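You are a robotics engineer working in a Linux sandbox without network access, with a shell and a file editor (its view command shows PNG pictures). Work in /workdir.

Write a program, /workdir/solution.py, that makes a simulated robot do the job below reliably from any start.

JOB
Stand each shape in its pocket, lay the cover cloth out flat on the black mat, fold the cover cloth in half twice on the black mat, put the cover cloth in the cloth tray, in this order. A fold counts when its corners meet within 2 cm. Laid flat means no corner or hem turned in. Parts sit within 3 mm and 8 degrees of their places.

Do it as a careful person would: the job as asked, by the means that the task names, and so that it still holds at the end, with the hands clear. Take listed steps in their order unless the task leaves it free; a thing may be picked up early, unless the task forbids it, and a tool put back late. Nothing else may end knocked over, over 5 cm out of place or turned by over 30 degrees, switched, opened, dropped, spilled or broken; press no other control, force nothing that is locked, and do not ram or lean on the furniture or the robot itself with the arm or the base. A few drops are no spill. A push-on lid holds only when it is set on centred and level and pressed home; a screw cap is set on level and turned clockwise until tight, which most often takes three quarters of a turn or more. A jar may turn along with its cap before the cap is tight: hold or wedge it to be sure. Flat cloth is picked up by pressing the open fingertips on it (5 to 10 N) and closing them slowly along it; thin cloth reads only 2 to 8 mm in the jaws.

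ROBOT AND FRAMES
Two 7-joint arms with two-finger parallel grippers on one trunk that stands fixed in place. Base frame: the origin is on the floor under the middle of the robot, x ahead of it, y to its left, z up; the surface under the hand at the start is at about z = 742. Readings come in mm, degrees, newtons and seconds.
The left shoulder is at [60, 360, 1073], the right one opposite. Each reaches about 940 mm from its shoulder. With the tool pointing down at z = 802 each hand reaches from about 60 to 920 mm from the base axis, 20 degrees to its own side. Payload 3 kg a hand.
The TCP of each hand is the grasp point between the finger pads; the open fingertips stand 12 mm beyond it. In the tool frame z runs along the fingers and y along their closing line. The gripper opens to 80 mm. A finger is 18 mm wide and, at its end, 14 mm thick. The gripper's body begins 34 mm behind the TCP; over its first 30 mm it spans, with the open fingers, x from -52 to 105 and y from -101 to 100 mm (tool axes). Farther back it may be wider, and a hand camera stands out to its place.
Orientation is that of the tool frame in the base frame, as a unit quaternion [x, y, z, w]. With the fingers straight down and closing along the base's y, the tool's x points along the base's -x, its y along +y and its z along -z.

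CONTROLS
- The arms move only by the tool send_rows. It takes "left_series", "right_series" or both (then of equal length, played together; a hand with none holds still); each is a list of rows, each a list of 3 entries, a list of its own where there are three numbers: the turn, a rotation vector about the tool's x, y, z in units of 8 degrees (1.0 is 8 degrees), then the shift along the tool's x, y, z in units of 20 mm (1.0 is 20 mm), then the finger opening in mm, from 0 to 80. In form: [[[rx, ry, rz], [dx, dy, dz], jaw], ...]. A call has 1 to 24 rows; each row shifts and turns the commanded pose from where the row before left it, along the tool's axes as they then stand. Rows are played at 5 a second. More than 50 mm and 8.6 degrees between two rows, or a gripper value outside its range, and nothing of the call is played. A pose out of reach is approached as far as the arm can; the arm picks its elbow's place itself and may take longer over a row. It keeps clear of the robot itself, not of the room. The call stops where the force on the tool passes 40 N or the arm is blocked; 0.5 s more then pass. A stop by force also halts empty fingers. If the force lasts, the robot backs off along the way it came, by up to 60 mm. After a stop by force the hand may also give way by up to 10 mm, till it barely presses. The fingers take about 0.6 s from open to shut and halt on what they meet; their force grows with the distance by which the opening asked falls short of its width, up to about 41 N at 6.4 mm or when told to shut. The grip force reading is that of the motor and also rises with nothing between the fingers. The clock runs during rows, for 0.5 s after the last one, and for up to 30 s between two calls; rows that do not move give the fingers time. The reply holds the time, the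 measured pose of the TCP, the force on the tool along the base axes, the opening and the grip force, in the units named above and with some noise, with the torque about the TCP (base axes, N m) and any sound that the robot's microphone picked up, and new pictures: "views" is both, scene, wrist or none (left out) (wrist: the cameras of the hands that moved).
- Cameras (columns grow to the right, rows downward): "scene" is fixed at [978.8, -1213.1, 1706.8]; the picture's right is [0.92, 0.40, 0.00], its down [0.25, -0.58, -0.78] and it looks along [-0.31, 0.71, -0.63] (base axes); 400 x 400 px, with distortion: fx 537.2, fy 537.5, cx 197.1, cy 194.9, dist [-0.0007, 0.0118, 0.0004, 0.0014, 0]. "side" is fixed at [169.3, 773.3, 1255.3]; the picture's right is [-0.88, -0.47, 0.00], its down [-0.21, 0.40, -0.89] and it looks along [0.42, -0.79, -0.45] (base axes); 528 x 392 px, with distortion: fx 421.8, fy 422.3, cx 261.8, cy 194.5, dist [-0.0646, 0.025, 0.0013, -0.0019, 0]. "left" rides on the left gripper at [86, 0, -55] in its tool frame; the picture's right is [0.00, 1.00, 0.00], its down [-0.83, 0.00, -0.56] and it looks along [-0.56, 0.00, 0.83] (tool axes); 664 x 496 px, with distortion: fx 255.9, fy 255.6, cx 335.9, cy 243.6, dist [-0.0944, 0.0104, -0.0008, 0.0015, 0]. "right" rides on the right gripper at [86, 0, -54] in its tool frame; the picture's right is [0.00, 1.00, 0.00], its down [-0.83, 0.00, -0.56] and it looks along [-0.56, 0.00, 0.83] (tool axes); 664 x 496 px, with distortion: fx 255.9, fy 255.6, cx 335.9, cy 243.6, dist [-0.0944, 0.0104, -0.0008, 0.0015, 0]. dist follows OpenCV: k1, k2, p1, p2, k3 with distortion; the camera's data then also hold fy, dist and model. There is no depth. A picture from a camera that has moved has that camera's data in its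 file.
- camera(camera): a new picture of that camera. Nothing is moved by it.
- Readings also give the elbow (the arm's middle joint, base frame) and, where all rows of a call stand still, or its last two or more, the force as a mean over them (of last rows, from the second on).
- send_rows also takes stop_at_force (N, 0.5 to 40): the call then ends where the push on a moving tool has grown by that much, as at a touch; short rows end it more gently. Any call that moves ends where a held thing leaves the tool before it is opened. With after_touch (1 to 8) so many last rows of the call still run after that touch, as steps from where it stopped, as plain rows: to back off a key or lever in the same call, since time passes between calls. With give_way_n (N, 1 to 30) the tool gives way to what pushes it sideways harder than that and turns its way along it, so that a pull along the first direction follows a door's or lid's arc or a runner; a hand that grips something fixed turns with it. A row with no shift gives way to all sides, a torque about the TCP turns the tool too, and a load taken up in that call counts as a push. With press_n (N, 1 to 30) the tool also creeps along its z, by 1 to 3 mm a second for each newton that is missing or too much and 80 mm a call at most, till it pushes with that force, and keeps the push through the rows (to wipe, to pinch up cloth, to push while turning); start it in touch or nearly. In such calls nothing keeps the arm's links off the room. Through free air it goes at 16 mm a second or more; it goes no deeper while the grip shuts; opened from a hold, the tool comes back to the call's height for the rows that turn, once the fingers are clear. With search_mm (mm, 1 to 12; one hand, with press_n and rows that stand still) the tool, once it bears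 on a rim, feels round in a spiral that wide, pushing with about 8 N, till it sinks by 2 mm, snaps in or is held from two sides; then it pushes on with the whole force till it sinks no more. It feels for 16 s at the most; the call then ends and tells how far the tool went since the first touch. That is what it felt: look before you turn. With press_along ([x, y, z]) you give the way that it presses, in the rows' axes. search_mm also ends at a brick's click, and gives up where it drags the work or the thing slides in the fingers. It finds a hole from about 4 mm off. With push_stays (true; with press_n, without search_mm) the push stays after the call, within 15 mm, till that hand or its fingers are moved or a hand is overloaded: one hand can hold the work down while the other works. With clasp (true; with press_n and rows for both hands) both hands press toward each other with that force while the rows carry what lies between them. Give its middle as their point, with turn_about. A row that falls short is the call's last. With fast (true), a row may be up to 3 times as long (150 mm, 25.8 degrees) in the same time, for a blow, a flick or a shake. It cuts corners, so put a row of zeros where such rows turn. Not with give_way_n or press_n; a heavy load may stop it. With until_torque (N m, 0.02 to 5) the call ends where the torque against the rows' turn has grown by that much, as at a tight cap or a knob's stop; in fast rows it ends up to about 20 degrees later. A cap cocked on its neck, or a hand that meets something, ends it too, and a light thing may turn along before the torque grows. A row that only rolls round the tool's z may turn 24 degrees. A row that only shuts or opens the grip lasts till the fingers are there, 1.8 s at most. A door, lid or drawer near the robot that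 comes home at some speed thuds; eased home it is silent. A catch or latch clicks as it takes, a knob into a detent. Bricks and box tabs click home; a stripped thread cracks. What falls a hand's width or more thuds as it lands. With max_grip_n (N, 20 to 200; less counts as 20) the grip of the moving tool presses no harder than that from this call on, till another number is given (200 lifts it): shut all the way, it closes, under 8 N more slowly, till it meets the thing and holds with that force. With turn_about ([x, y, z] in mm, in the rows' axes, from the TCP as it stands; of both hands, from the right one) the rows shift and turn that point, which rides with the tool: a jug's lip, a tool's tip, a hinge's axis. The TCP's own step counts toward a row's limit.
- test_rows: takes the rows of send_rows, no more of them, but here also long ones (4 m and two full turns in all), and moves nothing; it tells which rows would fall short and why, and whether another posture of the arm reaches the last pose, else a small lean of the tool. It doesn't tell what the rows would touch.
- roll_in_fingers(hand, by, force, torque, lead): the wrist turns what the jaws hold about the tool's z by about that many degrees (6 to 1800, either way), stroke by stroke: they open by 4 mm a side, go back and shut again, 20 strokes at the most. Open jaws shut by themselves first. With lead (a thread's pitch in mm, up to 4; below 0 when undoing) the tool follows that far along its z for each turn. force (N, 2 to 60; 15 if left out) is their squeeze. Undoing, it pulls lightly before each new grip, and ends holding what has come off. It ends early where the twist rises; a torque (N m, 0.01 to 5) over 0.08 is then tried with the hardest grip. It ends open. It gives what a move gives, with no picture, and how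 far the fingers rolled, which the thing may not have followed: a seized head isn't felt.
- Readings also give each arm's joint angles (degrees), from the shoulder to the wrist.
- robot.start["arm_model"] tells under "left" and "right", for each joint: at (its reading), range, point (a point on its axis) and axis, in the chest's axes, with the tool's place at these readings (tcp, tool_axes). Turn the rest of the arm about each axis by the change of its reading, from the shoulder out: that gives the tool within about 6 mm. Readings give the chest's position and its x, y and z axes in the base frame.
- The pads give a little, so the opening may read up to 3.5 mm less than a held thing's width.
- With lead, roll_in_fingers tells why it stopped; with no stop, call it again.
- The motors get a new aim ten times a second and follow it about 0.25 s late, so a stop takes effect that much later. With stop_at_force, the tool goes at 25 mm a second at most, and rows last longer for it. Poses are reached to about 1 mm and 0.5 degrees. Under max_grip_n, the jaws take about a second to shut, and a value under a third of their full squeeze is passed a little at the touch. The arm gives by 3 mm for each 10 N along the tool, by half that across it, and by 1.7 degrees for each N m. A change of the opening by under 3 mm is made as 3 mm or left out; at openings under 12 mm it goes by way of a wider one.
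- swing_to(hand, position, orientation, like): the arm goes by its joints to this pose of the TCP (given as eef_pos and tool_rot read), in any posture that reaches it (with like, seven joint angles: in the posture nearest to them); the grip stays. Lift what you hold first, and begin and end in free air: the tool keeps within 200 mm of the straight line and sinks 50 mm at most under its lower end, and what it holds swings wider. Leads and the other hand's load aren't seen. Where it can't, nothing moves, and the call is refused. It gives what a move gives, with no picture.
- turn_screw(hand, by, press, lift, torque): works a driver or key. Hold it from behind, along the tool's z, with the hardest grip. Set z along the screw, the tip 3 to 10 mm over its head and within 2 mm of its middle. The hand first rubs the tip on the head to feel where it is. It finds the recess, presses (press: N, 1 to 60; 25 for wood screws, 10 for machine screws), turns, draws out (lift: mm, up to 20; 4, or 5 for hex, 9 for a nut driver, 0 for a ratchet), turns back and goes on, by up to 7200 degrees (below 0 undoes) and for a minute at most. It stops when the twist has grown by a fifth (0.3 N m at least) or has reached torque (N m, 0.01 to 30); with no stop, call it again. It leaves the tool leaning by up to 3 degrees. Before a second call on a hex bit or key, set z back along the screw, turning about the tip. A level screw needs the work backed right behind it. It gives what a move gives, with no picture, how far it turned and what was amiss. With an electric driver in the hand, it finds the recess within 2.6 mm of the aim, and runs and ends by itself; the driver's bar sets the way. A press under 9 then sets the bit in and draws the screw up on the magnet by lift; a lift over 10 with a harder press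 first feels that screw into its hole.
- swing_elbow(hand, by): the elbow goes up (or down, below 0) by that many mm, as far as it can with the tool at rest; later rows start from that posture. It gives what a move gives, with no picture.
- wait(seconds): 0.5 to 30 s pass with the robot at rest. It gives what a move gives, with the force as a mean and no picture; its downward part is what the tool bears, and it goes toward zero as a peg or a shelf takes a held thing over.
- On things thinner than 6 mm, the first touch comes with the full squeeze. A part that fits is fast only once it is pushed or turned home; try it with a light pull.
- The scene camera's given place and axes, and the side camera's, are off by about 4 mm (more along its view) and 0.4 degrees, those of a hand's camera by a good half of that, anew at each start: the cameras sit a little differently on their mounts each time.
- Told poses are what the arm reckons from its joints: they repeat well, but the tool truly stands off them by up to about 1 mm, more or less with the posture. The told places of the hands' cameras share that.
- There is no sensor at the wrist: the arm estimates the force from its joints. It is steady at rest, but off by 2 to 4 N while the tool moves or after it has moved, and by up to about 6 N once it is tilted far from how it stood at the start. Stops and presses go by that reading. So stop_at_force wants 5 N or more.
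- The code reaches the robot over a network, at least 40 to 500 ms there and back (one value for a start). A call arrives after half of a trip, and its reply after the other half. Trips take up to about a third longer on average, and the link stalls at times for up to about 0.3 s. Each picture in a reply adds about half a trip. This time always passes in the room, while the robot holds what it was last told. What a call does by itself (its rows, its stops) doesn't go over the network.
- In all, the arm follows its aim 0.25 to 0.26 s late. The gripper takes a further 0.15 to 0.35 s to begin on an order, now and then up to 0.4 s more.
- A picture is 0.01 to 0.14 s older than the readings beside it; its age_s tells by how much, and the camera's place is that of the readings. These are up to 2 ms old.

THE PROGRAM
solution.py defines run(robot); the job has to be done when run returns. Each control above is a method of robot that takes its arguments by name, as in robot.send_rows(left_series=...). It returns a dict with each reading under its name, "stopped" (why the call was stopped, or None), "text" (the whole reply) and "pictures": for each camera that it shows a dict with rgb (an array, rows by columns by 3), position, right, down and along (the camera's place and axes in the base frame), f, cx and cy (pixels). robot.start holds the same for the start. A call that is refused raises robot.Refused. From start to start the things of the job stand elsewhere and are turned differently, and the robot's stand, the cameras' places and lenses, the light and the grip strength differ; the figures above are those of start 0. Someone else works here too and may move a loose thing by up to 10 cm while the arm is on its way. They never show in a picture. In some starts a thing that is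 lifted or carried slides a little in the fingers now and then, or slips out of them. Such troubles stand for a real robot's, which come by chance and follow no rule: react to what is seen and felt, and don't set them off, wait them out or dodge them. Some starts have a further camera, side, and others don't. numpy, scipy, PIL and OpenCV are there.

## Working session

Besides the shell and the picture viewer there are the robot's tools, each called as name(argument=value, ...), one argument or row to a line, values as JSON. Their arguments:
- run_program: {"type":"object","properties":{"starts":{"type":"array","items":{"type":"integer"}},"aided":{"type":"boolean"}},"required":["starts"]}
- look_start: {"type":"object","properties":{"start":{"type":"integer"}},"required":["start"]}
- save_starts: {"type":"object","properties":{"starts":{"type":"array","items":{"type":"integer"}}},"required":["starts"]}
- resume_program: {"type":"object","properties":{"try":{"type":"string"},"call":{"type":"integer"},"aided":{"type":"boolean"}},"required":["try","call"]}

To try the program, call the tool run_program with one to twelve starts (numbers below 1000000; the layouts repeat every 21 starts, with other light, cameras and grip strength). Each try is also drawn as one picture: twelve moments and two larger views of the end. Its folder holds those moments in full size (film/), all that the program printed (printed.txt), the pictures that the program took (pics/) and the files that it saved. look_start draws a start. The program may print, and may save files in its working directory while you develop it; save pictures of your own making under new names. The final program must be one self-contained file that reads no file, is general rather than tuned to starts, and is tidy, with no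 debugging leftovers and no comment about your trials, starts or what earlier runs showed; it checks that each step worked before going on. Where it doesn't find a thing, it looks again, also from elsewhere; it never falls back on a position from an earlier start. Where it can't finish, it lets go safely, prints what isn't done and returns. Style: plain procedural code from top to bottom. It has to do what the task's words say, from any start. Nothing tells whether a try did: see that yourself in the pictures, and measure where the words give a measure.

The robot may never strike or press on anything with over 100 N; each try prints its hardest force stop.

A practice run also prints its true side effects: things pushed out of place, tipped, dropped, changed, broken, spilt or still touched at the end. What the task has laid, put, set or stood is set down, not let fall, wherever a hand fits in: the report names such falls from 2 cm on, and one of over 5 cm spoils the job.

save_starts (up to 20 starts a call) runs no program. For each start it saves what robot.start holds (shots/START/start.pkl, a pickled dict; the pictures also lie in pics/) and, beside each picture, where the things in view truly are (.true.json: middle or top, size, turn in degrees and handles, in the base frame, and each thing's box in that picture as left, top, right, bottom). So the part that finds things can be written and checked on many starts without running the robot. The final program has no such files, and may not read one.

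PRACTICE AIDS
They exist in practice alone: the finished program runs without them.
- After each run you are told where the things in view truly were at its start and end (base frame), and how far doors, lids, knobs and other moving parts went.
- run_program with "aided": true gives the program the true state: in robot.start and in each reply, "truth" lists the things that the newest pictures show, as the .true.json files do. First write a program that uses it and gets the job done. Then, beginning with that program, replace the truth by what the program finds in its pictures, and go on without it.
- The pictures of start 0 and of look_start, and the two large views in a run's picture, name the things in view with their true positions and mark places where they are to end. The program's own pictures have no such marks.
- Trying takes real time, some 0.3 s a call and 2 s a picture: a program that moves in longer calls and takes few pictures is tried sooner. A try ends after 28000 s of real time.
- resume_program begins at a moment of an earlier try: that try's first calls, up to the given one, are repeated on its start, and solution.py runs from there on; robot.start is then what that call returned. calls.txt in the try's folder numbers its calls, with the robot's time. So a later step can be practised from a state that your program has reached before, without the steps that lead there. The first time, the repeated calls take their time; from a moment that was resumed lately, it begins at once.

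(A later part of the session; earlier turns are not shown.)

View /workdir/out/m1.png

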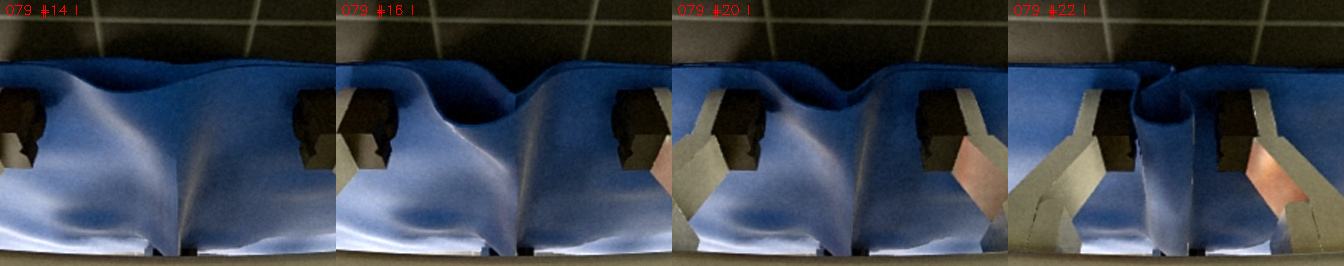

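```bash
cd /workdir; wc -l src/*.py; cat src/c_cloth.py
```

```text
  448 src/a_base.py
  715 src/b_shapes.py
  617 src/c_cloth.py
   20 src/z_main.py
 1800 total


# ---------------------------------------------------------------- finding the cloth and the tray

CLOTH_SIDE = 374.0
CLOTH_COLOUR = (220, 20, 0.3)
TRAY = rectangle(125, 125)
TRAY_COLOUR = (50, 10, 0.66)
TRAY_RIM = 775.0


def largest_contour(mask):
    contours = cv2.findContours(mask.astype(np.uint8), cv2.RETR_EXTERNAL, cv2.CHAIN_APPROX_NONE)[0]
    contour = max(contours, key=cv2.contourArea, default=None)
    return contour[:, 0] if contour is not None and cv2.contourArea(contour) > 1500 else None


def lies_over(points, name, outline, margin=0.0):
    return (abs(placed(points - PLACES[name][:2], (0, 0, -PLACES[name][2]))) < outline[0] + margin).all(-1)


def look_down_on(robot, spot):
    travel(robot, "right", within_reach("right", pose(spot + [60, 0], 1000, lean=(-16, 0), jaw=80)))
    return look(robot, "right")


def locate_tray(robot):
    """Looks down on the tray's rim, from other places too if it isn't wholly in view."""
    beside = PLACES["mat"] - [0, MAT_HALF + 180]
    views = [PLACES.get("tray", beside)[:2], beside - [100, 120], beside + [120, 0], beside + [0, 120]]
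    for view in views:
        picture = look_down_on(robot, view)
        contour = largest_contour(cv2.morphologyEx(colour_mask(picture, TRAY_COLOUR).astype(np.uint8), cv2.MORPH_OPEN, disc(1)))
        if contour is not None:
            rim = onto_plane(picture, pixel_rays(picture, contour), TRAY_RIM)
            middle, size, yaw = cv2.minAreaRect(rim.astype(np.float32))
            log('TRAY', np.array(middle), np.array(size), wrap(yaw, 90) - 90, truth('cloth tray').get('top'), truth('cloth tray').get('yaw'))  #D
            if abs(np.array(size) - 2 * TRAY[0]).max() < 16:
                PLACES["tray"] = np.array([*middle, wrap(yaw, 90) - 90])
                return
    raise Trouble("the tray is not to be seen")


def cloth_share(picture):
    """How much of each pixel the cloth covers, whether it is in shade or has a sheen."""
    inside = colour_mask(picture, CLOTH_COLOUR) & (picture["free"] > 0)
    if not inside.any():
        return np.zeros_like(picture["grey"])
    blueness = cv2.GaussianBlur(picture["colour"] @ np.float32([-0.5, -0.5, 1]), (0, 0), 0.7)
    purity = blueness / (picture["grey"] + 10)
    share = np.maximum(1.2 * blueness / np.median(blueness[inside]), 0.9 * purity / np.median(purity[inside]))
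    share *= 1 - cv2.dilate(shape_pixels(picture, ("slab", "oval")), disc(2))
    return cv2.morphologyEx(np.clip(share, 0, 1), cv2.MORPH_CLOSE, disc(3))


def cloth_outline(pictures, z, around):
    """Points 2 mm apart, counter-clockwise round what the cloth covers at this height in all the pictures."""
    grid = floor_grid(around - 350, around + 350, 1.0, z)
    seen, bare = np.zeros((2, *grid.shape[:2]), np.float32)
    for picture in pictures:
        share = cloth_share(picture)
        seen = np.maximum(seen, sample(picture, share * picture["free"], grid))
        bare = np.maximum(bare, sample(picture, (1 - share) * picture["free"], grid))
    covered = cv2.GaussianBlur(np.minimum(seen, 1 - bare), (0, 0), 1.0)
    contour = largest_contour((covered > 0.45) & ~lies_over(grid[..., :2], "board", BOARD))
    if contour is None:
        raise Trouble("the cloth is not to be seen")
    outline = grid[contour[:, 1], contour[:, 0], :2]
    return ring_points(outline, int(cv2.arcLength(contour, True) / 2))


def find_table_edge(pictures):
    """The x at which the light table ends, between the mat and the robot."""
    grid = floor_grid(PLACES["mat"] - [MAT_HALF + 200, 250], PLACES["mat"] - [MAT_HALF, -250], 2.0, TABLE_Z)
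    greens = [sample(picture, picture["colour"][..., 1] * picture["free"], grid) for picture in pictures]
    profile = np.median(np.max([green / max(np.percentile(green, 99), 1) for green in greens], 0), 1)
    return float(grid[np.argmax(profile > 0.75 * profile.max()), 0, 0])


def true_cloth():  #D
    c = truth('cover cloth')  #D
    return c and ([[int(v) for v in k] for k in c['own_corners']], c['lies_open'], c['top_z'])  #D
def true_spread():  #D
    c = np.array(truth('cover cloth').get('own_corners', [[0, 0, 0]]), float)  #D
    return int(np.linalg.norm(c[:, None] - c, axis=2).max()), (c[1:] - c[0]).astype(int).tolist()  #D
def view_cloth(robot):
    """The cloth's outline on the mat, as both hands see it from two places each."""
    pictures = []
    for offset, yaw in (((-110, 150), -55), ((50, 160), -105)):
        views = {hand: within_reach(hand, pose(PLACES["mat"] + np.array(offset) * [1, SIDE[hand]], 1010, yaw * SIDE[hand], jaw=80))
                 for hand in HANDS}
        go(robot, views)
        for hand in HANDS:
            straighten_arm(robot, hand)
        pictures += [look(robot, hand) for hand in HANDS]
    log('VIEW', true_cloth())  #D
    if "table edge" not in PLACES:
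        PLACES["table edge"] = find_table_edge(pictures)
        log('EDGE', PLACES['table edge'])  #D
    return cloth_outline(pictures, MAT_Z + 3, PLACES["mat"])


def find_tips(outline):
    """Where the outline juts out: the place, the way inward, and how much it looks like a corner of the cloth."""
    angles, inward = [], 0
    for reach in (9, 22):
        before, after = ((np.roll(outline, way * reach, 0) - outline) @ [1, 1j] for way in (1, -1))
        angles.append(np.angle(before / after, deg=True) % 360)
        inward = inward + toward(np.angle(after, deg=True) + angles[-1] / 2)
    sharpest = np.min([np.roll(angles[0], shift) for shift in range(-10, 11)], 0)
    flaws = [np.maximum(angle - 95, (80 - angle) / 3).clip(0) for angle in angles]
    return [(outline[k], unit(inward[k]), -flaws[0][k] - flaws[1][k] / 3)
            for k in np.flatnonzero((angles[0] == sharpest) & (angles[0] < 165))]


def fit_corners(outline):
    """The four-sided figure that fits an outline, and by how much each strays from the other at worst."""
    middle, size, yaw = cv2.minAreaRect(outline.astype(np.float32))
    corners = placed(rectangle(size[0] / 2, size[1] / 2), np.array([*middle, yaw]))
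    for _ in range(3):
        normals = side_normals(corners)
        nearest = (outline @ normals.T - (corners * normals).sum(1)).argmax(1)
        lines = []
        for side in range(4):
            points = np.vstack([outline[nearest == side], corners[[side, (side + 1) % 4]]])
            dx, dy, x, y = cv2.fitLine(points.astype(np.float32), cv2.DIST_HUBER, 0, 0.01, 0.01)[:, 0]
            lines.append(np.array([dy, -dx, y * dx - x * dy], float))
        crossings = np.cross(np.roll(lines, 1, 0), lines)
        corners = crossings[:, :2] / crossings[:, 2:]
    figure = corners.astype(np.float32)
    strays = [abs(cv2.pointPolygonTest(figure, tuple(point), True)) for point in outline]
    strays += [np.linalg.norm(outline - corner, axis=1).min() for corner in corners]
    return np.roll(corners, -int(corners.sum(1).argmax()), 0), float(max(strays))


def side_lengths(corners):
    return np.linalg.norm(np.roll(corners, -1, 0) - corners, axis=1)


# ---------------------------------------------------------------- handling the cloth with both hands

AHEAD = np.array([1.0, 0.0])
PINCH_Z = MAT_Z + 17
LAY_Z = MAT_Z + 24
LOOSE_Z = MAT_Z + 45
HAND_BODY = np.array([(0, 95, -34), (0, -95, -34), (105, 25, -36), (105, -25, -36), (-52, 0, -34), (50, 50, -34),
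                      (50, -50, -34), *((0, y, -10) for y in range(-32, 33, 16))])


def headroom(target):
    """How far the gripper's body stays above the table, the tray's rim and the shapes in the board."""
    points = HAND_BODY @ tool_axes(target).T + target[:3]
    floor = np.where(lies_over(points[:, :2], "board", BOARD, 12), SHAPE_TOPS, MAT_Z)
    floor[lies_over(points[:, :2], "tray", TRAY, 12) & ~lies_over(points[:, :2], "tray", TRAY, -16)] = TRAY_RIM
    return float((points[:, 2] - floor).min())


def pair(middle, z, facing, gap, jaw=np.nan, held=None):
    """Poses in which the hands face each other, the left one along that heading.

    They tilt and lean as far as it takes to keep the wrists apart, to reach, and to stay clear of what stands about;
    down on the mat only so that both fingertips stay level. They keep the tilts of the held poses where they can.
    """
    room = gap - 180 - 135 * abs(toward(facing)[0])
    most_tilt = float(np.clip(room / 6, -27 if z > 850 else -20, 24))
    tilts = sorted({min(tilt, most_tilt) for tilt in range(-20, 25, 4)}, key=abs)
    leans = sorted(range(-40, 31, 5), key=abs) if z > PINCH_Z else [0]
    poses = {}
    for hand in HANDS:
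        yaw = facing + 90 - 90 * SIDE[hand]
        inward, spot = toward(yaw), middle - gap / 2 * toward(yaw)
        slants = [lean * outward(hand, spot) - tilt * inward for lean in leans for tilt in tilts]
        if held:
            slants = [lean * toward(facing + 90) + (held[hand][4:6] @ toward(held[hand][3])) * inward for lean in leans] + slants
        options = [pose(spot, z, yaw, slant, jaw) for slant in slants]
        poses[hand] = next((option for option in options if leeway(hand, option) > 10), None)
        if poses[hand] is None:
            poses[hand] = max(options, key=lambda option: leeway(hand, option))
    return poses


def leeway(hand, target):
    """The least of the margins that a pose has, in reach and in headroom. An arm that presses should not be folded tight."""
    spare = spare_reach(hand, target)
    return min(spare, (495 - spare) / (1 if target[2] > PINCH_Z else 10), headroom(target))


def pair_fits(poses):
    return all(leeway(hand, target) > 5 for hand, target in poses.items())


def drawn_in(middle, way, z, facing, gap):
    """The middle of a pair of hands, moved along the way as far as it takes for them to fit."""
    spots = [middle + along * way for along in range(0, 150, 5)]
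    return next((spot for spot in spots if pair_fits(pair(spot, z, facing, gap))), middle)


def pair_now():
    return pair_at(where("left")[:2], where("right")[:2])


def in_step(pairs):
    return {hand: [poses[hand] for poses in pairs] for hand in HANDS}


def wheel(robot, middle, z, facing, gap, jaw=np.nan, step=45.0):
    """Takes the hands to a new pair of poses, turning them round each other."""
    from_middle, from_facing, from_gap = pair_now()
    states = np.linspace([*from_middle, where("left")[2], from_facing, from_gap], [*middle, z, facing, gap],
                         int(abs(facing - from_facing) / 30) + 2)
    go(robot, in_step([pair(state[:2], *state[2:], jaw) for state in states[1:]]), step)


def press(robot, targets, jaw, force):
    """Sets the fingertips on the cloth."""
    go(robot, {hand: [shifted(target, z=PINCH_Z + height, jaw=jaw) for height in (45, 15, 4, 0)] for hand, target in targets.items()})
    hold_still(robot, targets, [jaw] * 5, press_n=force)


def slide(robot, path, jaw, force):
    """Slides the cloth along under the right hand's open fingertips."""
    travel(robot, "right", shifted(path[0], z=830, jaw=jaw))
    press(robot, {"right": path[0]}, jaw, force)
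    move(robot, {"right": [shifted(target, z=where("right")[2]) for target in path[1:]]}, step=11, press_n=force)
    go(robot, {"right": shifted(where("right"), z=850)})


def gather(robot, hands, width, force):
    """Closes the pressing fingertips slowly along the cloth, down to this width."""
    for _ in range(4):
        widest = max(map(opening, hands))
        if widest > width + 6:
            hold_still(robot, hands, np.linspace(widest, width, round((widest - width) / 4.5) + 2), press_n=force)


def bite_firmly(robot, hands):
    for hand in list(hands) * 2:
        if READINGS[hand + "_grip_force"] < 12:
            hold_still(robot, [hand], [opening(hand) + 3.5, 0])


def pinch(robot, targets, width, force):
    """Presses the open fingertips on the cloth and closes them along it. A hand that gets nothing tries again, wider."""
    missing = targets
    for jaw in (width, width + 8, width + 16):
        press(robot, missing, jaw, force)
        gather(robot, missing, 12, force)
        hold_still(robot, missing, [0], press_n=3, max_grip_n=30)
        bite_firmly(robot, missing)
        log('PINCHED', [opening(h) for h in targets], true_cloth())  #D
        missing = {hand: target for hand, target in targets.items() if not holds_cloth(hand)}
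        if not missing:
            break
    check_hold(targets)


def pinch_doubled(robot, targets):
    """Pinches the cloth's fold with the right hand and its two hems with the left.

    The lower hem only starts to rise with the upper one between fingers that are far apart. Gathered on from closer by,
    both stand up as one narrow ridge.
    """
    pinch(robot, {"right": targets["right"]}, 46, 9)
    for wide, narrow in DEV.get('stages', ((78, 68), (48, 24))):
        press(robot, {"left": targets["left"]}, wide, 6)
        if DEV.get('looks'): look(robot, 'left')  #D
        gather(robot, ["left"], narrow, 6)
        if DEV.get('looks'): look(robot, 'left')  #D
        log('GATHERED', opening('left'), true_cloth())  #D
        go(robot, {"left": shifted(where("left"), up=7)})
    hold_still(robot, ["left"], [20, 16, 12, 0])
    bite_firmly(robot, ["left"])
    log('PINCHED', [opening(h) for h in targets], true_cloth())  #D
    check_hold(HANDS)


def holds_cloth(hand):
    return ASKED_JAW.get(hand) == 0 and 0.9 < opening(hand) < 18


def check_hold(hands):
    if not all(holds_cloth(hand) for hand in hands):
        raise Trouble("the cloth is not in the fingers")


def pair_at(left, right):
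    """The middle, the facing and the gap of hands at these two spots."""
    return (left + right) / 2, wrap(heading(right - left) + 90) - 90, norm(right - left)


def hover_over(robot, spots):
    """Brings the hands over two spots, and gives the poses in which they are to pinch there."""
    middle, facing, gap = pair_at(*spots)
    wheel(robot, middle, 880, facing, gap, 41)
    return pair(middle, PINCH_Z - 3, facing, gap)


def release(robot, hands, width, away):
    """Opens the fingers a little and draws them off over the cloth's edge."""
    hold_still(robot, hands, [width])
    move(robot, {hand: [shifted(where(hand), share * away, z=LAY_Z + 8) for share in (0.25, 1)] for hand in hands}, step=15)
    go(robot, {hand: within_reach(hand, shifted(where(hand), z=880)) for hand in hands})


def swing_down(robot, end, way, gap, hanging):
    """Swings the hanging cloth out, then trails it back along the way while sinking, so that it lands stretched out."""
    z = MAT_Z + hanging + 22
    turn = drawn_in(end - 362 * way, way, z, -90, gap)
    far = pair(turn, z, -90, gap)
    go(robot, {hand: shifted(far[hand], 196 * way) for hand in HANDS}, step=25)
    note(robot.wait(seconds=1.5))
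    check_hold(HANDS)
    last = drawn_in(end, -way, LOOSE_Z, -90, gap)
    log('SWING', turn, last, end, gap, true_cloth())  #D
    go(robot, in_step([far, pair(last, LOOSE_Z, -90, gap)]), step=49.5)


# ---------------------------------------------------------------- laying the cloth flat
< truncated lines 325-333 >
...=lambda spot: min(gap_between(spot + square, board), 25) - norm(spot - PLACES["mat"]) / 4)


def choose_hem(outline, bite, tried, sideways):
    """Spots for the left and the right hand, at the two tips that are likeliest to be the ends of one hem.

    Tips where the fingers have just been count less. Also tells whether the cloth lies beyond them.
    """
    choices = []
    for left, right in itertools.permutations(find_tips(outline), 2):
        _, facing, length = pair_at(left[0], right[0])
        axes = toward(np.array([facing, facing + 90]))
        spots = [tip + np.clip(axes @ inward * [15, 1.4 * bite], -bite, bite) @ axes for tip, inward, _ in (left, right)]
        if length < 135 or abs(facing + 90) > 100 or min(spots[0][0], spots[1][0]) < PLACES["table edge"] + 38:
            continue
        across = (outline - left[0]) @ axes[1]
        merit = left[2] + right[2] + min(length, CLOTH_SIDE) / 5 - min(max(length - CLOTH_SIDE - 12, 0), 50)
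        merit -= min(across.max(), -across.min(), 80) / 2 + (left[0][0] + right[0][0]) / 20
        merit -= 25 * sum(norm(spot - old) < 60 for spot in spots for old in tried) ** 2
        if spread(outline) > 0.7 and length > 280:
            merit += 100 * (abs(facing + 90) > 40) if sideways else 50 * (abs(facing + 90) < 30 and across.mean() > 0)
        merit -= 20 * (facing > -35)
        choices.append((merit, spots, across.mean() > 0))
    for merit, spots, beyond in sorted(choices, key=lambda choice: -choice[0]):
        middle, facing, gap = pair_at(*spots)
        if pair_fits(pair(middle, PINCH_Z - 3, facing, gap)):
            log('CHOSE', merit, spots, beyond)  #D
            return spots, beyond
    return None, False


def trail_out(robot, outline):
    """Takes the cloth with one hand where that is easiest, and draws it out across the mat."""
    options = []
    for hand, (tip, inward, _), depth in itertools.product(HANDS, find_tips(outline), (22, 50, 80)):
        grip = pose(tip + depth * inward, PINCH_Z - 3, easy_yaw(hand, tip) + wrap(heading(inward) - easy_yaw(hand, tip), 180))
        if grip[0] > PLACES["table edge"] + 38 and cv2.pointPolygonTest(outline.astype(np.float32), tuple(grip[:2]), True) > 8:
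            options.append((min(leeway(hand, grip), 12) - depth / 30 + 2 * np.random.rand(), hand, grip))
    if not options:
        raise Trouble("the cloth offers no hold")
    _, hand, grip = max(options)
    log('TRAIL', hand, grip)  #D
    stand_aside(robot, OTHER[hand])
    travel(robot, hand, shifted(grip, z=880, jaw=40))
    pinch(robot, {hand: grip}, 40, 9)
    put_cloth_down(robot)


def stretch(robot):
    """Lifts the cloth off the mat and parts the hands till it is taut. Gives the gap at which it just hangs straight."""
    middle, facing, gap = pair_now()
    wheel(robot, drawn_in(middle, -AHEAD, 880, facing, gap), 880, facing, gap, step=30)
    middle = np.array([min(PLACES["mat"][0], 600), PLACES["mat"][1]])
    wheel(robot, middle, 1130, -90, gap, step=35)
    check_hold(HANDS)
    move(robot, pair(middle, 1130, -90, CLOTH_SIDE * np.sqrt(2)), step=20, stop_at_force=5)
    gap = pair_now()[2] - 7
    log('STRETCHED', gap)  #D
    go(robot, pair(middle, 1130, -90, gap))
    check_hold(HANDS)
    return gap


def draw_onto_mat(robot):
    """Slides the spread cloth to its place with the fingertips near its far hem, and gives its outline there."""
    inset = 28
    goal = cloth_home() + (CLOTH_SIDE / 2 - inset - 8) * AHEAD
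    for _ in range(4):
        outline = view_cloth(robot)
        (far_left, _, _, far_right), stray = fit_corners(outline)
        yaw = heading(far_left - far_right) + 90
        spot = (far_left + far_right) / 2 + inset * toward(yaw)
        log('FLAT? draw', side_lengths(fit_corners(outline)[0]), stray, goal - spot)  #D
        if stray > 40 or abs(yaw - 180) > 20 or spot[0] > goal[0] - 12:
            return outline
        tilt = next((tilt for tilt in range(0, 30, 2) if spare_reach("right", pose(goal, PINCH_Z, 180, (tilt, 0))) > 10), 30)
        travel(robot, "left", shifted(where("left"), (-150, 150)))
        slide(robot, [pose(spot, PINCH_Z, yaw, -tilt * toward(yaw)), pose(goal, PINCH_Z, 180, (tilt, 0))], 70, 11)
    return view_cloth(robot)


def put_cloth_down(robot):
    """Lets go of the cloth and clears the mat of the hands. If the cloth is still held, one hand trails it across the mat."""
    idle, carrier = sorted(HANDS, key=lambda hand: (holds_cloth(hand), where(hand)[0]))
    for hand in (idle, carrier):
        if hand == carrier and holds_cloth(hand):
            way = unit([-0.6, SIDE[hand]])
            move(robot, {hand: [within_reach(hand, pose(PLACES["mat"] + along * way, z, -90 * SIDE[hand]))
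                                for along, z in ((-130, 1150), (130, LOOSE_Z))]}, step=35)
        hold_still(robot, [hand], [50])
        move(robot, {hand: within_reach(hand, shifted(where(hand), z=max(where(hand)[2], 880))) for hand in HANDS})
        stand_aside(robot, hand)


def spread(outline):
    """The share of the whole cloth's area that an outline holds."""
    return cv2.contourArea(outline.astype(np.float32)) / CLOTH_SIDE ** 2


def lies_flat(outline, slack):
    corners, stray = fit_corners(outline)
    log('FLAT?', corners, side_lengths(corners), stray, int(1000 * spread(outline)))  #D
    return stray < 13 + slack and spread(outline) > 0.962 and abs(outline - PLACES["mat"]).max() < MAT_HALF


def lay_flat(robot):
    """Spreads the cloth by two tips, over and over, until it lies on the mat as a full square, and gives its corners.

    Laid away from the robot, it offers the corners of its free edge. Held by those, it is laid toward the robot
    with the pinched hem over the table's edge, where that falls open, and is then drawn back onto the mat.
    """
    homeward, misses, tried = False, 0, []
    for count in range(24):
        try:
            outline = draw_onto_mat(robot) if homeward else view_cloth(robot)
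            if lies_flat(outline, max(count - 10, 0) / 2):
                return fit_corners(outline)[0]
            bite = 27 if spread(outline) < 0.62 else 46
            spots, beyond = choose_hem(outline, bite, tried, misses % 4 == 3)
            fresh, homeward, misses = not homeward, False, misses + (spread(outline) > 0.7)
            if spots is None:
                trail_out(robot, outline)
                continue
            tried += spots
            pinch(robot, hover_over(robot, spots), 41, 10)
            gap = stretch(robot)
            if abs(gap - CORNER_GAP) < 9:
                homeward, misses = fresh and beyond and spread(outline) > 0.55, 0
            end = np.array([PLACES["table edge"] - 14 if homeward else max(PLACES["mat"][0] + 145, 730), cloth_home()[1]])
            swing_down(robot, end, -AHEAD if homeward else AHEAD, gap, CLOTH_SIDE - bite)
            hold_still(robot, HANDS, [40])
            tried = [where(hand)[:2] for hand in HANDS]
            go(robot, {hand: within_reach(hand, shifted(where(hand), z=850)) for hand in HANDS})
        except Trouble as trouble:
            print("Starting over with the cloth:", trouble)
            log('TROUBLE', trouble)  #D
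            homeward = False
            put_cloth_down(robot)
    raise Trouble("the cloth does not lie flat")


# ---------------------------------------------------------------- folding the cloth and putting it away

def folded_corners(outline, length, width):
    """The corners of the folded cloth, which has to be a neat oblong of this size."""
    corners, stray = fit_corners(outline)
    log('FLAT?', int(width), corners, side_lengths(corners), stray)  #D
    excess = side_lengths(corners) - [length, width] * 2
    if stray > 15 or excess.max() > 15 or excess.min() < -30:
        raise Trouble("the fold is not neat")
    return corners


def fold(robot, corners, doubled):
    """Folds the cloth's far half and near half together, and gives its new corners.

    The hands lift the middle, lower both halves beyond the table's edge and draw them up over it onto the mat, which
    lays them neatly on each other.
    """
    far_left, near_left, near_right, far_right = corners
    left, right = (far_left + near_left) / 2 - AHEAD, (far_right + near_right) / 2 - AHEAD
    across = unit(right - left)
    spots = [left + (15 if doubled else 11) * across, right - 11 * across]
    if doubled:
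        pinch_doubled(robot, hover_over(robot, spots))
    else:
        pinch(robot, hover_over(robot, spots), 41, 10)
    held = {hand: where(hand) for hand in HANDS}
    middle, facing, gap = pair_at(spots[0], spots[1] + across)
    edge, y = PLACES["table edge"], middle[1] if doubled else min(middle[1], PLACES["mat"][1] - 15)
    stops = [(edge - 35, 955), (edge - 35, 900), (edge - 35, 810), (edge + 10, 785), (edge + 60, 772), (PLACES["mat"][0] + 10, 768)]
    path = [pair(np.array([x, y]), z, -90, gap, held=held) for x, z in stops]
    go(robot, in_step([pair(middle, z, facing, gap, held=held) for z in (830, 955)] + path[:1]), step=22)
    note(robot.wait(seconds=1.0))
    log('HANG', true_cloth(), READINGS['left_wrist_force'])  #D
    check_hold(HANDS)
    go(robot, in_step(path[1:]), step=20)
    check_hold(HANDS)
    release(robot, HANDS, 32, (46 if doubled else 36) * AHEAD)
    return folded_corners(view_cloth(robot), CLOTH_SIDE / 2, CLOTH_SIDE / 2 if doubled else CLOTH_SIDE)


def check_corners_meet(robot, corner, middle):
    """Looks closely at where the cloth's four corners lie on each other: they show as teeth if they are apart."""
    way = heading(corner - middle)
    yaw = wrist_yaw("right", way, corner)
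    stand_aside(robot, "left")
    travel(robot, "right", within_reach("right", pose(corner - 60 * toward(way) + 50 * toward(yaw), 830, yaw, jaw=80)))
    outline = cloth_outline([look(robot, "right")], MAT_Z + 4, corner)
    outline = outline[np.linalg.norm(outline - corner, axis=1) < 50]
    if len(outline) < 20:
        raise Trouble("the corners are not where they were seen")
    first, last = (outline[np.argmax(outline @ toward(way + turn))] for turn in (-31, 31))
    log('MEET', norm(first - last), first, last, true_spread())  #D
    if norm(first - last) > 18:
        raise Trouble("the corners do not meet")


def turn_strip(robot, corners):
    """Gives the once-folded cloth a quarter turn, and gives its new corners.

    It is towed round by one half and then by the other, since a half that is pushed would ruck.
    """
    middle, yaw = corners.mean(0), heading(corners[0] - corners[3])
    stand_aside(robot, "left")
    for end, last_yaw in ((1, 37), (-1, -2)):
        arm = end * np.array([125, 30])
        pivot = placed(-arm, (*middle, yaw))
        slide(robot, [pose(placed(arm + [50 * end, 0], (*pivot, angle)), PINCH_Z, angle + 90)
                      for angle in np.linspace(yaw, last_yaw, 4)], 80, 8)
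        middle, yaw = placed(arm, (*pivot, last_yaw)), last_yaw
        log('TOWED', middle, true_cloth())  #D
    return folded_corners(view_cloth(robot), CLOTH_SIDE, CLOTH_SIDE / 2)


def plan_carry():
    """Where the folded cloth's middle is to lie, and the heading along which it is drawn into the tray from there.

    That is as near to one of the tray's diagonals as the room on the table allows.
    """
    tray, plans = PLACES["tray"], []
    for side, angle in itertools.product((-1, 1), range(20, 43, 2)):
        goal, way = placed((84, 74 * side), tray), tray[2] + side * angle
        spot = goal - (250 / toward(angle)[0] + 118) * toward(way)
        xs = placed(132 * CIRCLE[::6], np.append(spot, way))[:, 0]
        excess = max(PLACES["table edge"] - 20 - xs.min(), xs.max() - PLACES["mat"][0] - MAT_HALF - 25,
                     15 - spare_reach("right", pose(spot, PINCH_Z)), 0)
        plans.append((angle - excess / 2, side, angle, spot, way, goal))
    log('CARRY', max(plans))  #D
    return max(plans)[3:]


def carry_to_tray(robot, corners):
    """Takes the folded cloth from both sides of the corner where its folds meet, and draws it over the rim into the tray."""
    locate_tray(robot)
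    tray = PLACES["tray"]
    spot, way, goal = plan_carry()
    yaw = heading(corners[0] - corners[3])
    slide(robot, [pose(corners.mean(0), PINCH_Z, yaw), pose(spot, PINCH_Z, yaw + wrap(way - heading(corners[3] - corners[1])))], 80, 8)
    outline = view_cloth(robot)
    corners = folded_corners(outline, CLOTH_SIDE / 2, CLOTH_SIDE / 2)
    diagonal = unit(corners[np.argmax(corners @ toward(way))] - corners.mean(0))
    spot = outline[np.argmax(outline @ diagonal)] - 14 * diagonal
    yaw = 30 + wrap(heading(diagonal) - 30, 180)
    travel(robot, "right", pose(spot, 850, yaw, jaw=56))
    pinch(robot, {"right": pose(spot, PINCH_Z, yaw)}, 56, 6)
    if DEV.get('looks'): look(robot, 'right')  #D
    path = [pose(spot, 775, yaw), pose(spot + 25 * diagonal, 797, yaw)]
    yaw += wrap(heading(goal - tray[:2]) - yaw, 180)
    path += [pose(tray[:2] + share * (goal - tray[:2]), z, yaw) for share, z in ((-0.1, 795), (0.5, 782), (1, LAY_Z + 2))]
    go(robot, {"right": path}, step=15)
    check_hold(["right"])
    hold_still(robot, ["right"], [22, 22])
    go(robot, {"right": shifted(where("right"), z=850)}, step=15)
    outline = cloth_outline([look_down_on(robot, tray[:2])], MAT_Z + 7, tray[:2])
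    log('INTRAY', true_cloth(), int(1000 * spread(outline)))  #D
    if not lies_over(outline, "tray", TRAY).all() or spread(outline) < 0.2:
        raise Trouble("the cloth does not lie neatly in the tray")
    check_corners_meet(robot, outline[np.argmax(np.linalg.norm(outline - goal, axis=1))], goal)


def fetch_cloth(robot):
    """Brings the cloth back onto the mat if it lies in the tray."""
    for _ in range(4):
        picture = look_down_on(robot, PLACES["tray"][:2])
        floor = at_height(placed(floor_grid(-TRAY[0], TRAY[0], 5.0, 0)[..., :2], PLACES["tray"]), MAT_Z + 7)
        if sample(picture, colour_mask(picture, CLOTH_COLOUR), floor).mean() < 0.1:
            return
        trail_out(robot, cloth_outline([picture], MAT_Z + 7, PLACES["tray"][:2]))


def put_cloth_away(robot):
    """Lays the cloth flat, folds it twice and puts it in the tray; from the beginning again if a step goes amiss."""
    locate_tray(robot)
    for attempt in range(6):
        try:
            if attempt:
                put_cloth_down(robot)
                fetch_cloth(robot)
            corners = lay_flat(robot)
            corners = fold(robot, corners, doubled=False)
            corners = turn_strip(robot, corners)
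            corners = fold(robot, corners, doubled=True)
            check_corners_meet(robot, corners[1], corners[3])
            carry_to_tray(robot, corners)
            return
        except Trouble as trouble:
            print("Starting over with the cloth:", trouble)
            log('TROUBLE', trouble)  #D
    put_cloth_down(robot)
    raise Trouble("the cloth is not neatly folded in the tray")
```

```bash
cd /workdir; cat src/z_main.py; cat dev/build.sh dev/full.sh dev/rs.sh dev/m_x.py; diff /tmp/src_075/c_cloth.py src/c_cloth.py
```

```text
# ---------------------------------------------------------------- the job

def run(robot):
    note(robot.start)
    undone = "standing the shapes in their pockets, and all that is to be done with the cloth"
    try:
        study_mat(robot)
        stand_shapes(robot)
        undone = "laying the cloth flat, folding it twice and putting it in the tray"
        put_cloth_away(robot)
        print("The shapes are in their pockets and the folded cloth is in the tray.")
    except (Trouble, robot.Refused) as trouble:
        print(f"Not done: {undone} ({trouble}).")
        log('TROUBLE', traceback.format_exc().replace('\n', ' | ')[-200:])  #D
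        hold_still(robot, HANDS, [min(max(map(opening, HANDS)) + 10, 80)])
    for hand in HANDS:
        move(robot, {hand: within_reach(hand, shifted(where(hand), z=1000))})
    log('END')  #D
#!/bin/bash
# build.sh [main file] ; with "final" strips the development lines
cd /workdir
if [ "$1" = final ]; then cat src/[a-y]_*.py src/z_main.py | grep -v '#D$' > solution.py
else cat src/[a-y]_*.py ${1:-src/z_main.py} > solution.py; fi
python3 -m py_compile solution.py && wc -l solution.py
#!/bin/bash
# full.sh LIMIT [DEV settings]
cd /workdir
cat src/z_main.py > dev/m_full.py
cat >> dev/m_full.py <<PY
DEV.update(limit=$1, $2)
run0 = run
def run(robot):
    try: run0(robot)
    except TimeoutError: print('cut short by the development time limit')
PY
dev/build.sh dev/m_full.py
#!/bin/bash
# rs.sh RUN CALL mainfile : builds with the state of that run's last look up to CALL
cd /workdir
python3 - "$1" "$2" > /tmp/state.py <<'PY'
import sys,glob,pickle,numpy as np
fs=[f for f in sorted(glob.glob(f'runs/{sys.argv[1]}/look*.pkl')) if int(f.split('look')[1][:-4])<=int(sys.argv[2])]
_,_,_,_,m,pl=pickle.load(open(fs[-1],'rb'))
print("\n\ndef resume(robot):\n    from numpy import array\n    note(robot.start)\n    MOUNT.update(%s)\n    PLACES.update(%s)"%(repr(m).replace('\n',''),repr(pl).replace('\n','')))
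print("    for h in HANDS:\n        if opening(h) < 12: ASKED_JAW[h] = 0")
print("def shape_now(robot, tag):\n    c, stray = fit_corners(view_cloth(robot)); log('FLAT?', tag, c, side_lengths(c), stray); return c")
PY
cat /tmp/state.py $3 > /tmp/main.py; dev/build.sh /tmp/main.py
def run(robot):
    resume(robot); DEV['looks']=1
    try:
        corners = shape_now(robot, 'a'); log('TOWED'); log('TOWED')
        corners = fold(robot, corners, doubled=True)
        check_corners_meet(robot, corners[1], corners[3])
    except Trouble as t:
        log('TROUBLE', t); print(t)
10d9
< SHAPE_TOPS = 797.0
22a22,26
> def look_down_on(robot, spot):
>     travel(robot, "right", within_reach("right", pose(spot + [60, 0], 1000, lean=(-16, 0), jaw=80)))
>     return look(robot, "right")
> 
> 
24c28
<     """Looks down on the tray's rim, from other places too if it isn't wholly in view. Gives the picture."""
---
>     """Looks down on the tray's rim, from other places too if it isn't wholly in view."""
28,29c32
<         travel(robot, "right", within_reach("right", pose(view + [60, 0], 1000, lean=(-16, 0), jaw=80)))
<         picture = look(robot, "right")
---
>         picture = look_down_on(robot, view)
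37c40
<                 return picture
---
>                 return
257c260,261
<     The lower hem only rises along with the upper one if the fingers gather them from far apart.
---
>     The lower hem only starts to rise with the upper one between fingers that are far apart. Gathered on from closer by,
>     both stand up as one narrow ridge.
260,265c264,271
<     press(robot, {"left": targets["left"]}, 78, 6)
<     gather(robot, ["left"], 42, 6)
<     if DEV.get('looks'): look(robot, 'left')  #D
<     log('GATHERED', true_cloth())  #D
<     go(robot, {"left": shifted(where("left"), up=4)})
<     hold_still(robot, ["left"], [*np.linspace(42, 12, 7), 0])
---
>     for wide, narrow in DEV.get('stages', ((78, 68), (48, 24))):
>         press(robot, {"left": targets["left"]}, wide, 6)
>         if DEV.get('looks'): look(robot, 'left')  #D
>         gather(robot, ["left"], narrow, 6)
>         if DEV.get('looks'): look(robot, 'left')  #D
>         log('GATHERED', opening('left'), true_cloth())  #D
>         go(robot, {"left": shifted(where("left"), up=7)})
>     hold_still(robot, ["left"], [20, 16, 12, 0])
366d371
<     go(robot, {hand: within_reach(hand, shifted(grip, z=950))})
404,416c409,417
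<     """Lowers whatever the hands still hold, trailing it across the mat if it hangs from one, and lets go of it."""
<     holding = [hand for hand in HANDS if holds_cloth(hand)]
<     if len(holding) == 1 and where(holding[0])[2] > 900:
<         hand, way = holding[0], unit([-0.6, SIDE[holding[0]]])
<         stand_aside(robot, OTHER[hand])
<         travel(robot, hand, within_reach(hand, pose(PLACES["mat"] - 130 * way, 1150, -90 * SIDE[hand])))
<         move(robot, {hand: pose(PLACES["mat"] + 130 * way, LOOSE_Z, -90 * SIDE[hand])})
<     elif holding:
<         move(robot, {hand: shifted(where(hand), z=min(where(hand)[2], LOOSE_Z + 20)) for hand in holding})
<     hold_still(robot, HANDS, [50])
<     for hand in HANDS:
<         move(robot, {hand: within_reach(hand, shifted(where(hand), z=max(where(hand)[2], 880)))})
<     for hand in sorted(HANDS, key=lambda hand: where(hand)[0]):
---
>     """Lets go of the cloth and clears the mat of the hands. If the cloth is still held, one hand trails it across the mat."""
>     idle, carrier = sorted(HANDS, key=lambda hand: (holds_cloth(hand), where(hand)[0]))
>     for hand in (idle, carrier):
>         if hand == carrier and holds_cloth(hand):
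>             way = unit([-0.6, SIDE[hand]])
>             move(robot, {hand: [within_reach(hand, pose(PLACES["mat"] + along * way, z, -90 * SIDE[hand]))
>                                 for along, z in ((-130, 1150), (130, LOOSE_Z))]}, step=35)
>         hold_still(robot, [hand], [50])
>         move(robot, {hand: within_reach(hand, shifted(where(hand), z=max(where(hand)[2], 880))) for hand in HANDS})
428c429
<     return stray < 11 + slack and spread(outline) > 0.962 and abs(outline - PLACES["mat"]).max() < MAT_HALF
---
>     return stray < 13 + slack and spread(outline) > 0.962 and abs(outline - PLACES["mat"]).max() < MAT_HALF
441c442
<             if lies_flat(outline, max(count - 10, 0)):
---
>             if lies_flat(outline, max(count - 10, 0) / 2):
580c581
<     outline = cloth_outline([locate_tray(robot)], MAT_Z + 7, tray[:2])
---
>     outline = cloth_outline([look_down_on(robot, tray[:2])], MAT_Z + 7, tray[:2])
590c591
<         picture = locate_tray(robot)
---
>         picture = look_down_on(robot, PLACES["tray"][:2])
599c600,601
<     for _ in range(5):
---
>     locate_tray(robot)
>     for attempt in range(6):
601c603,605
<             fetch_cloth(robot)
---
>             if attempt:
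>                 put_cloth_down(robot)
>                 fetch_cloth(robot)
612,613c616
<             if DEV.get('once'): return  #D
<             put_cloth_down(robot)
---
>     put_cloth_down(robot)
```

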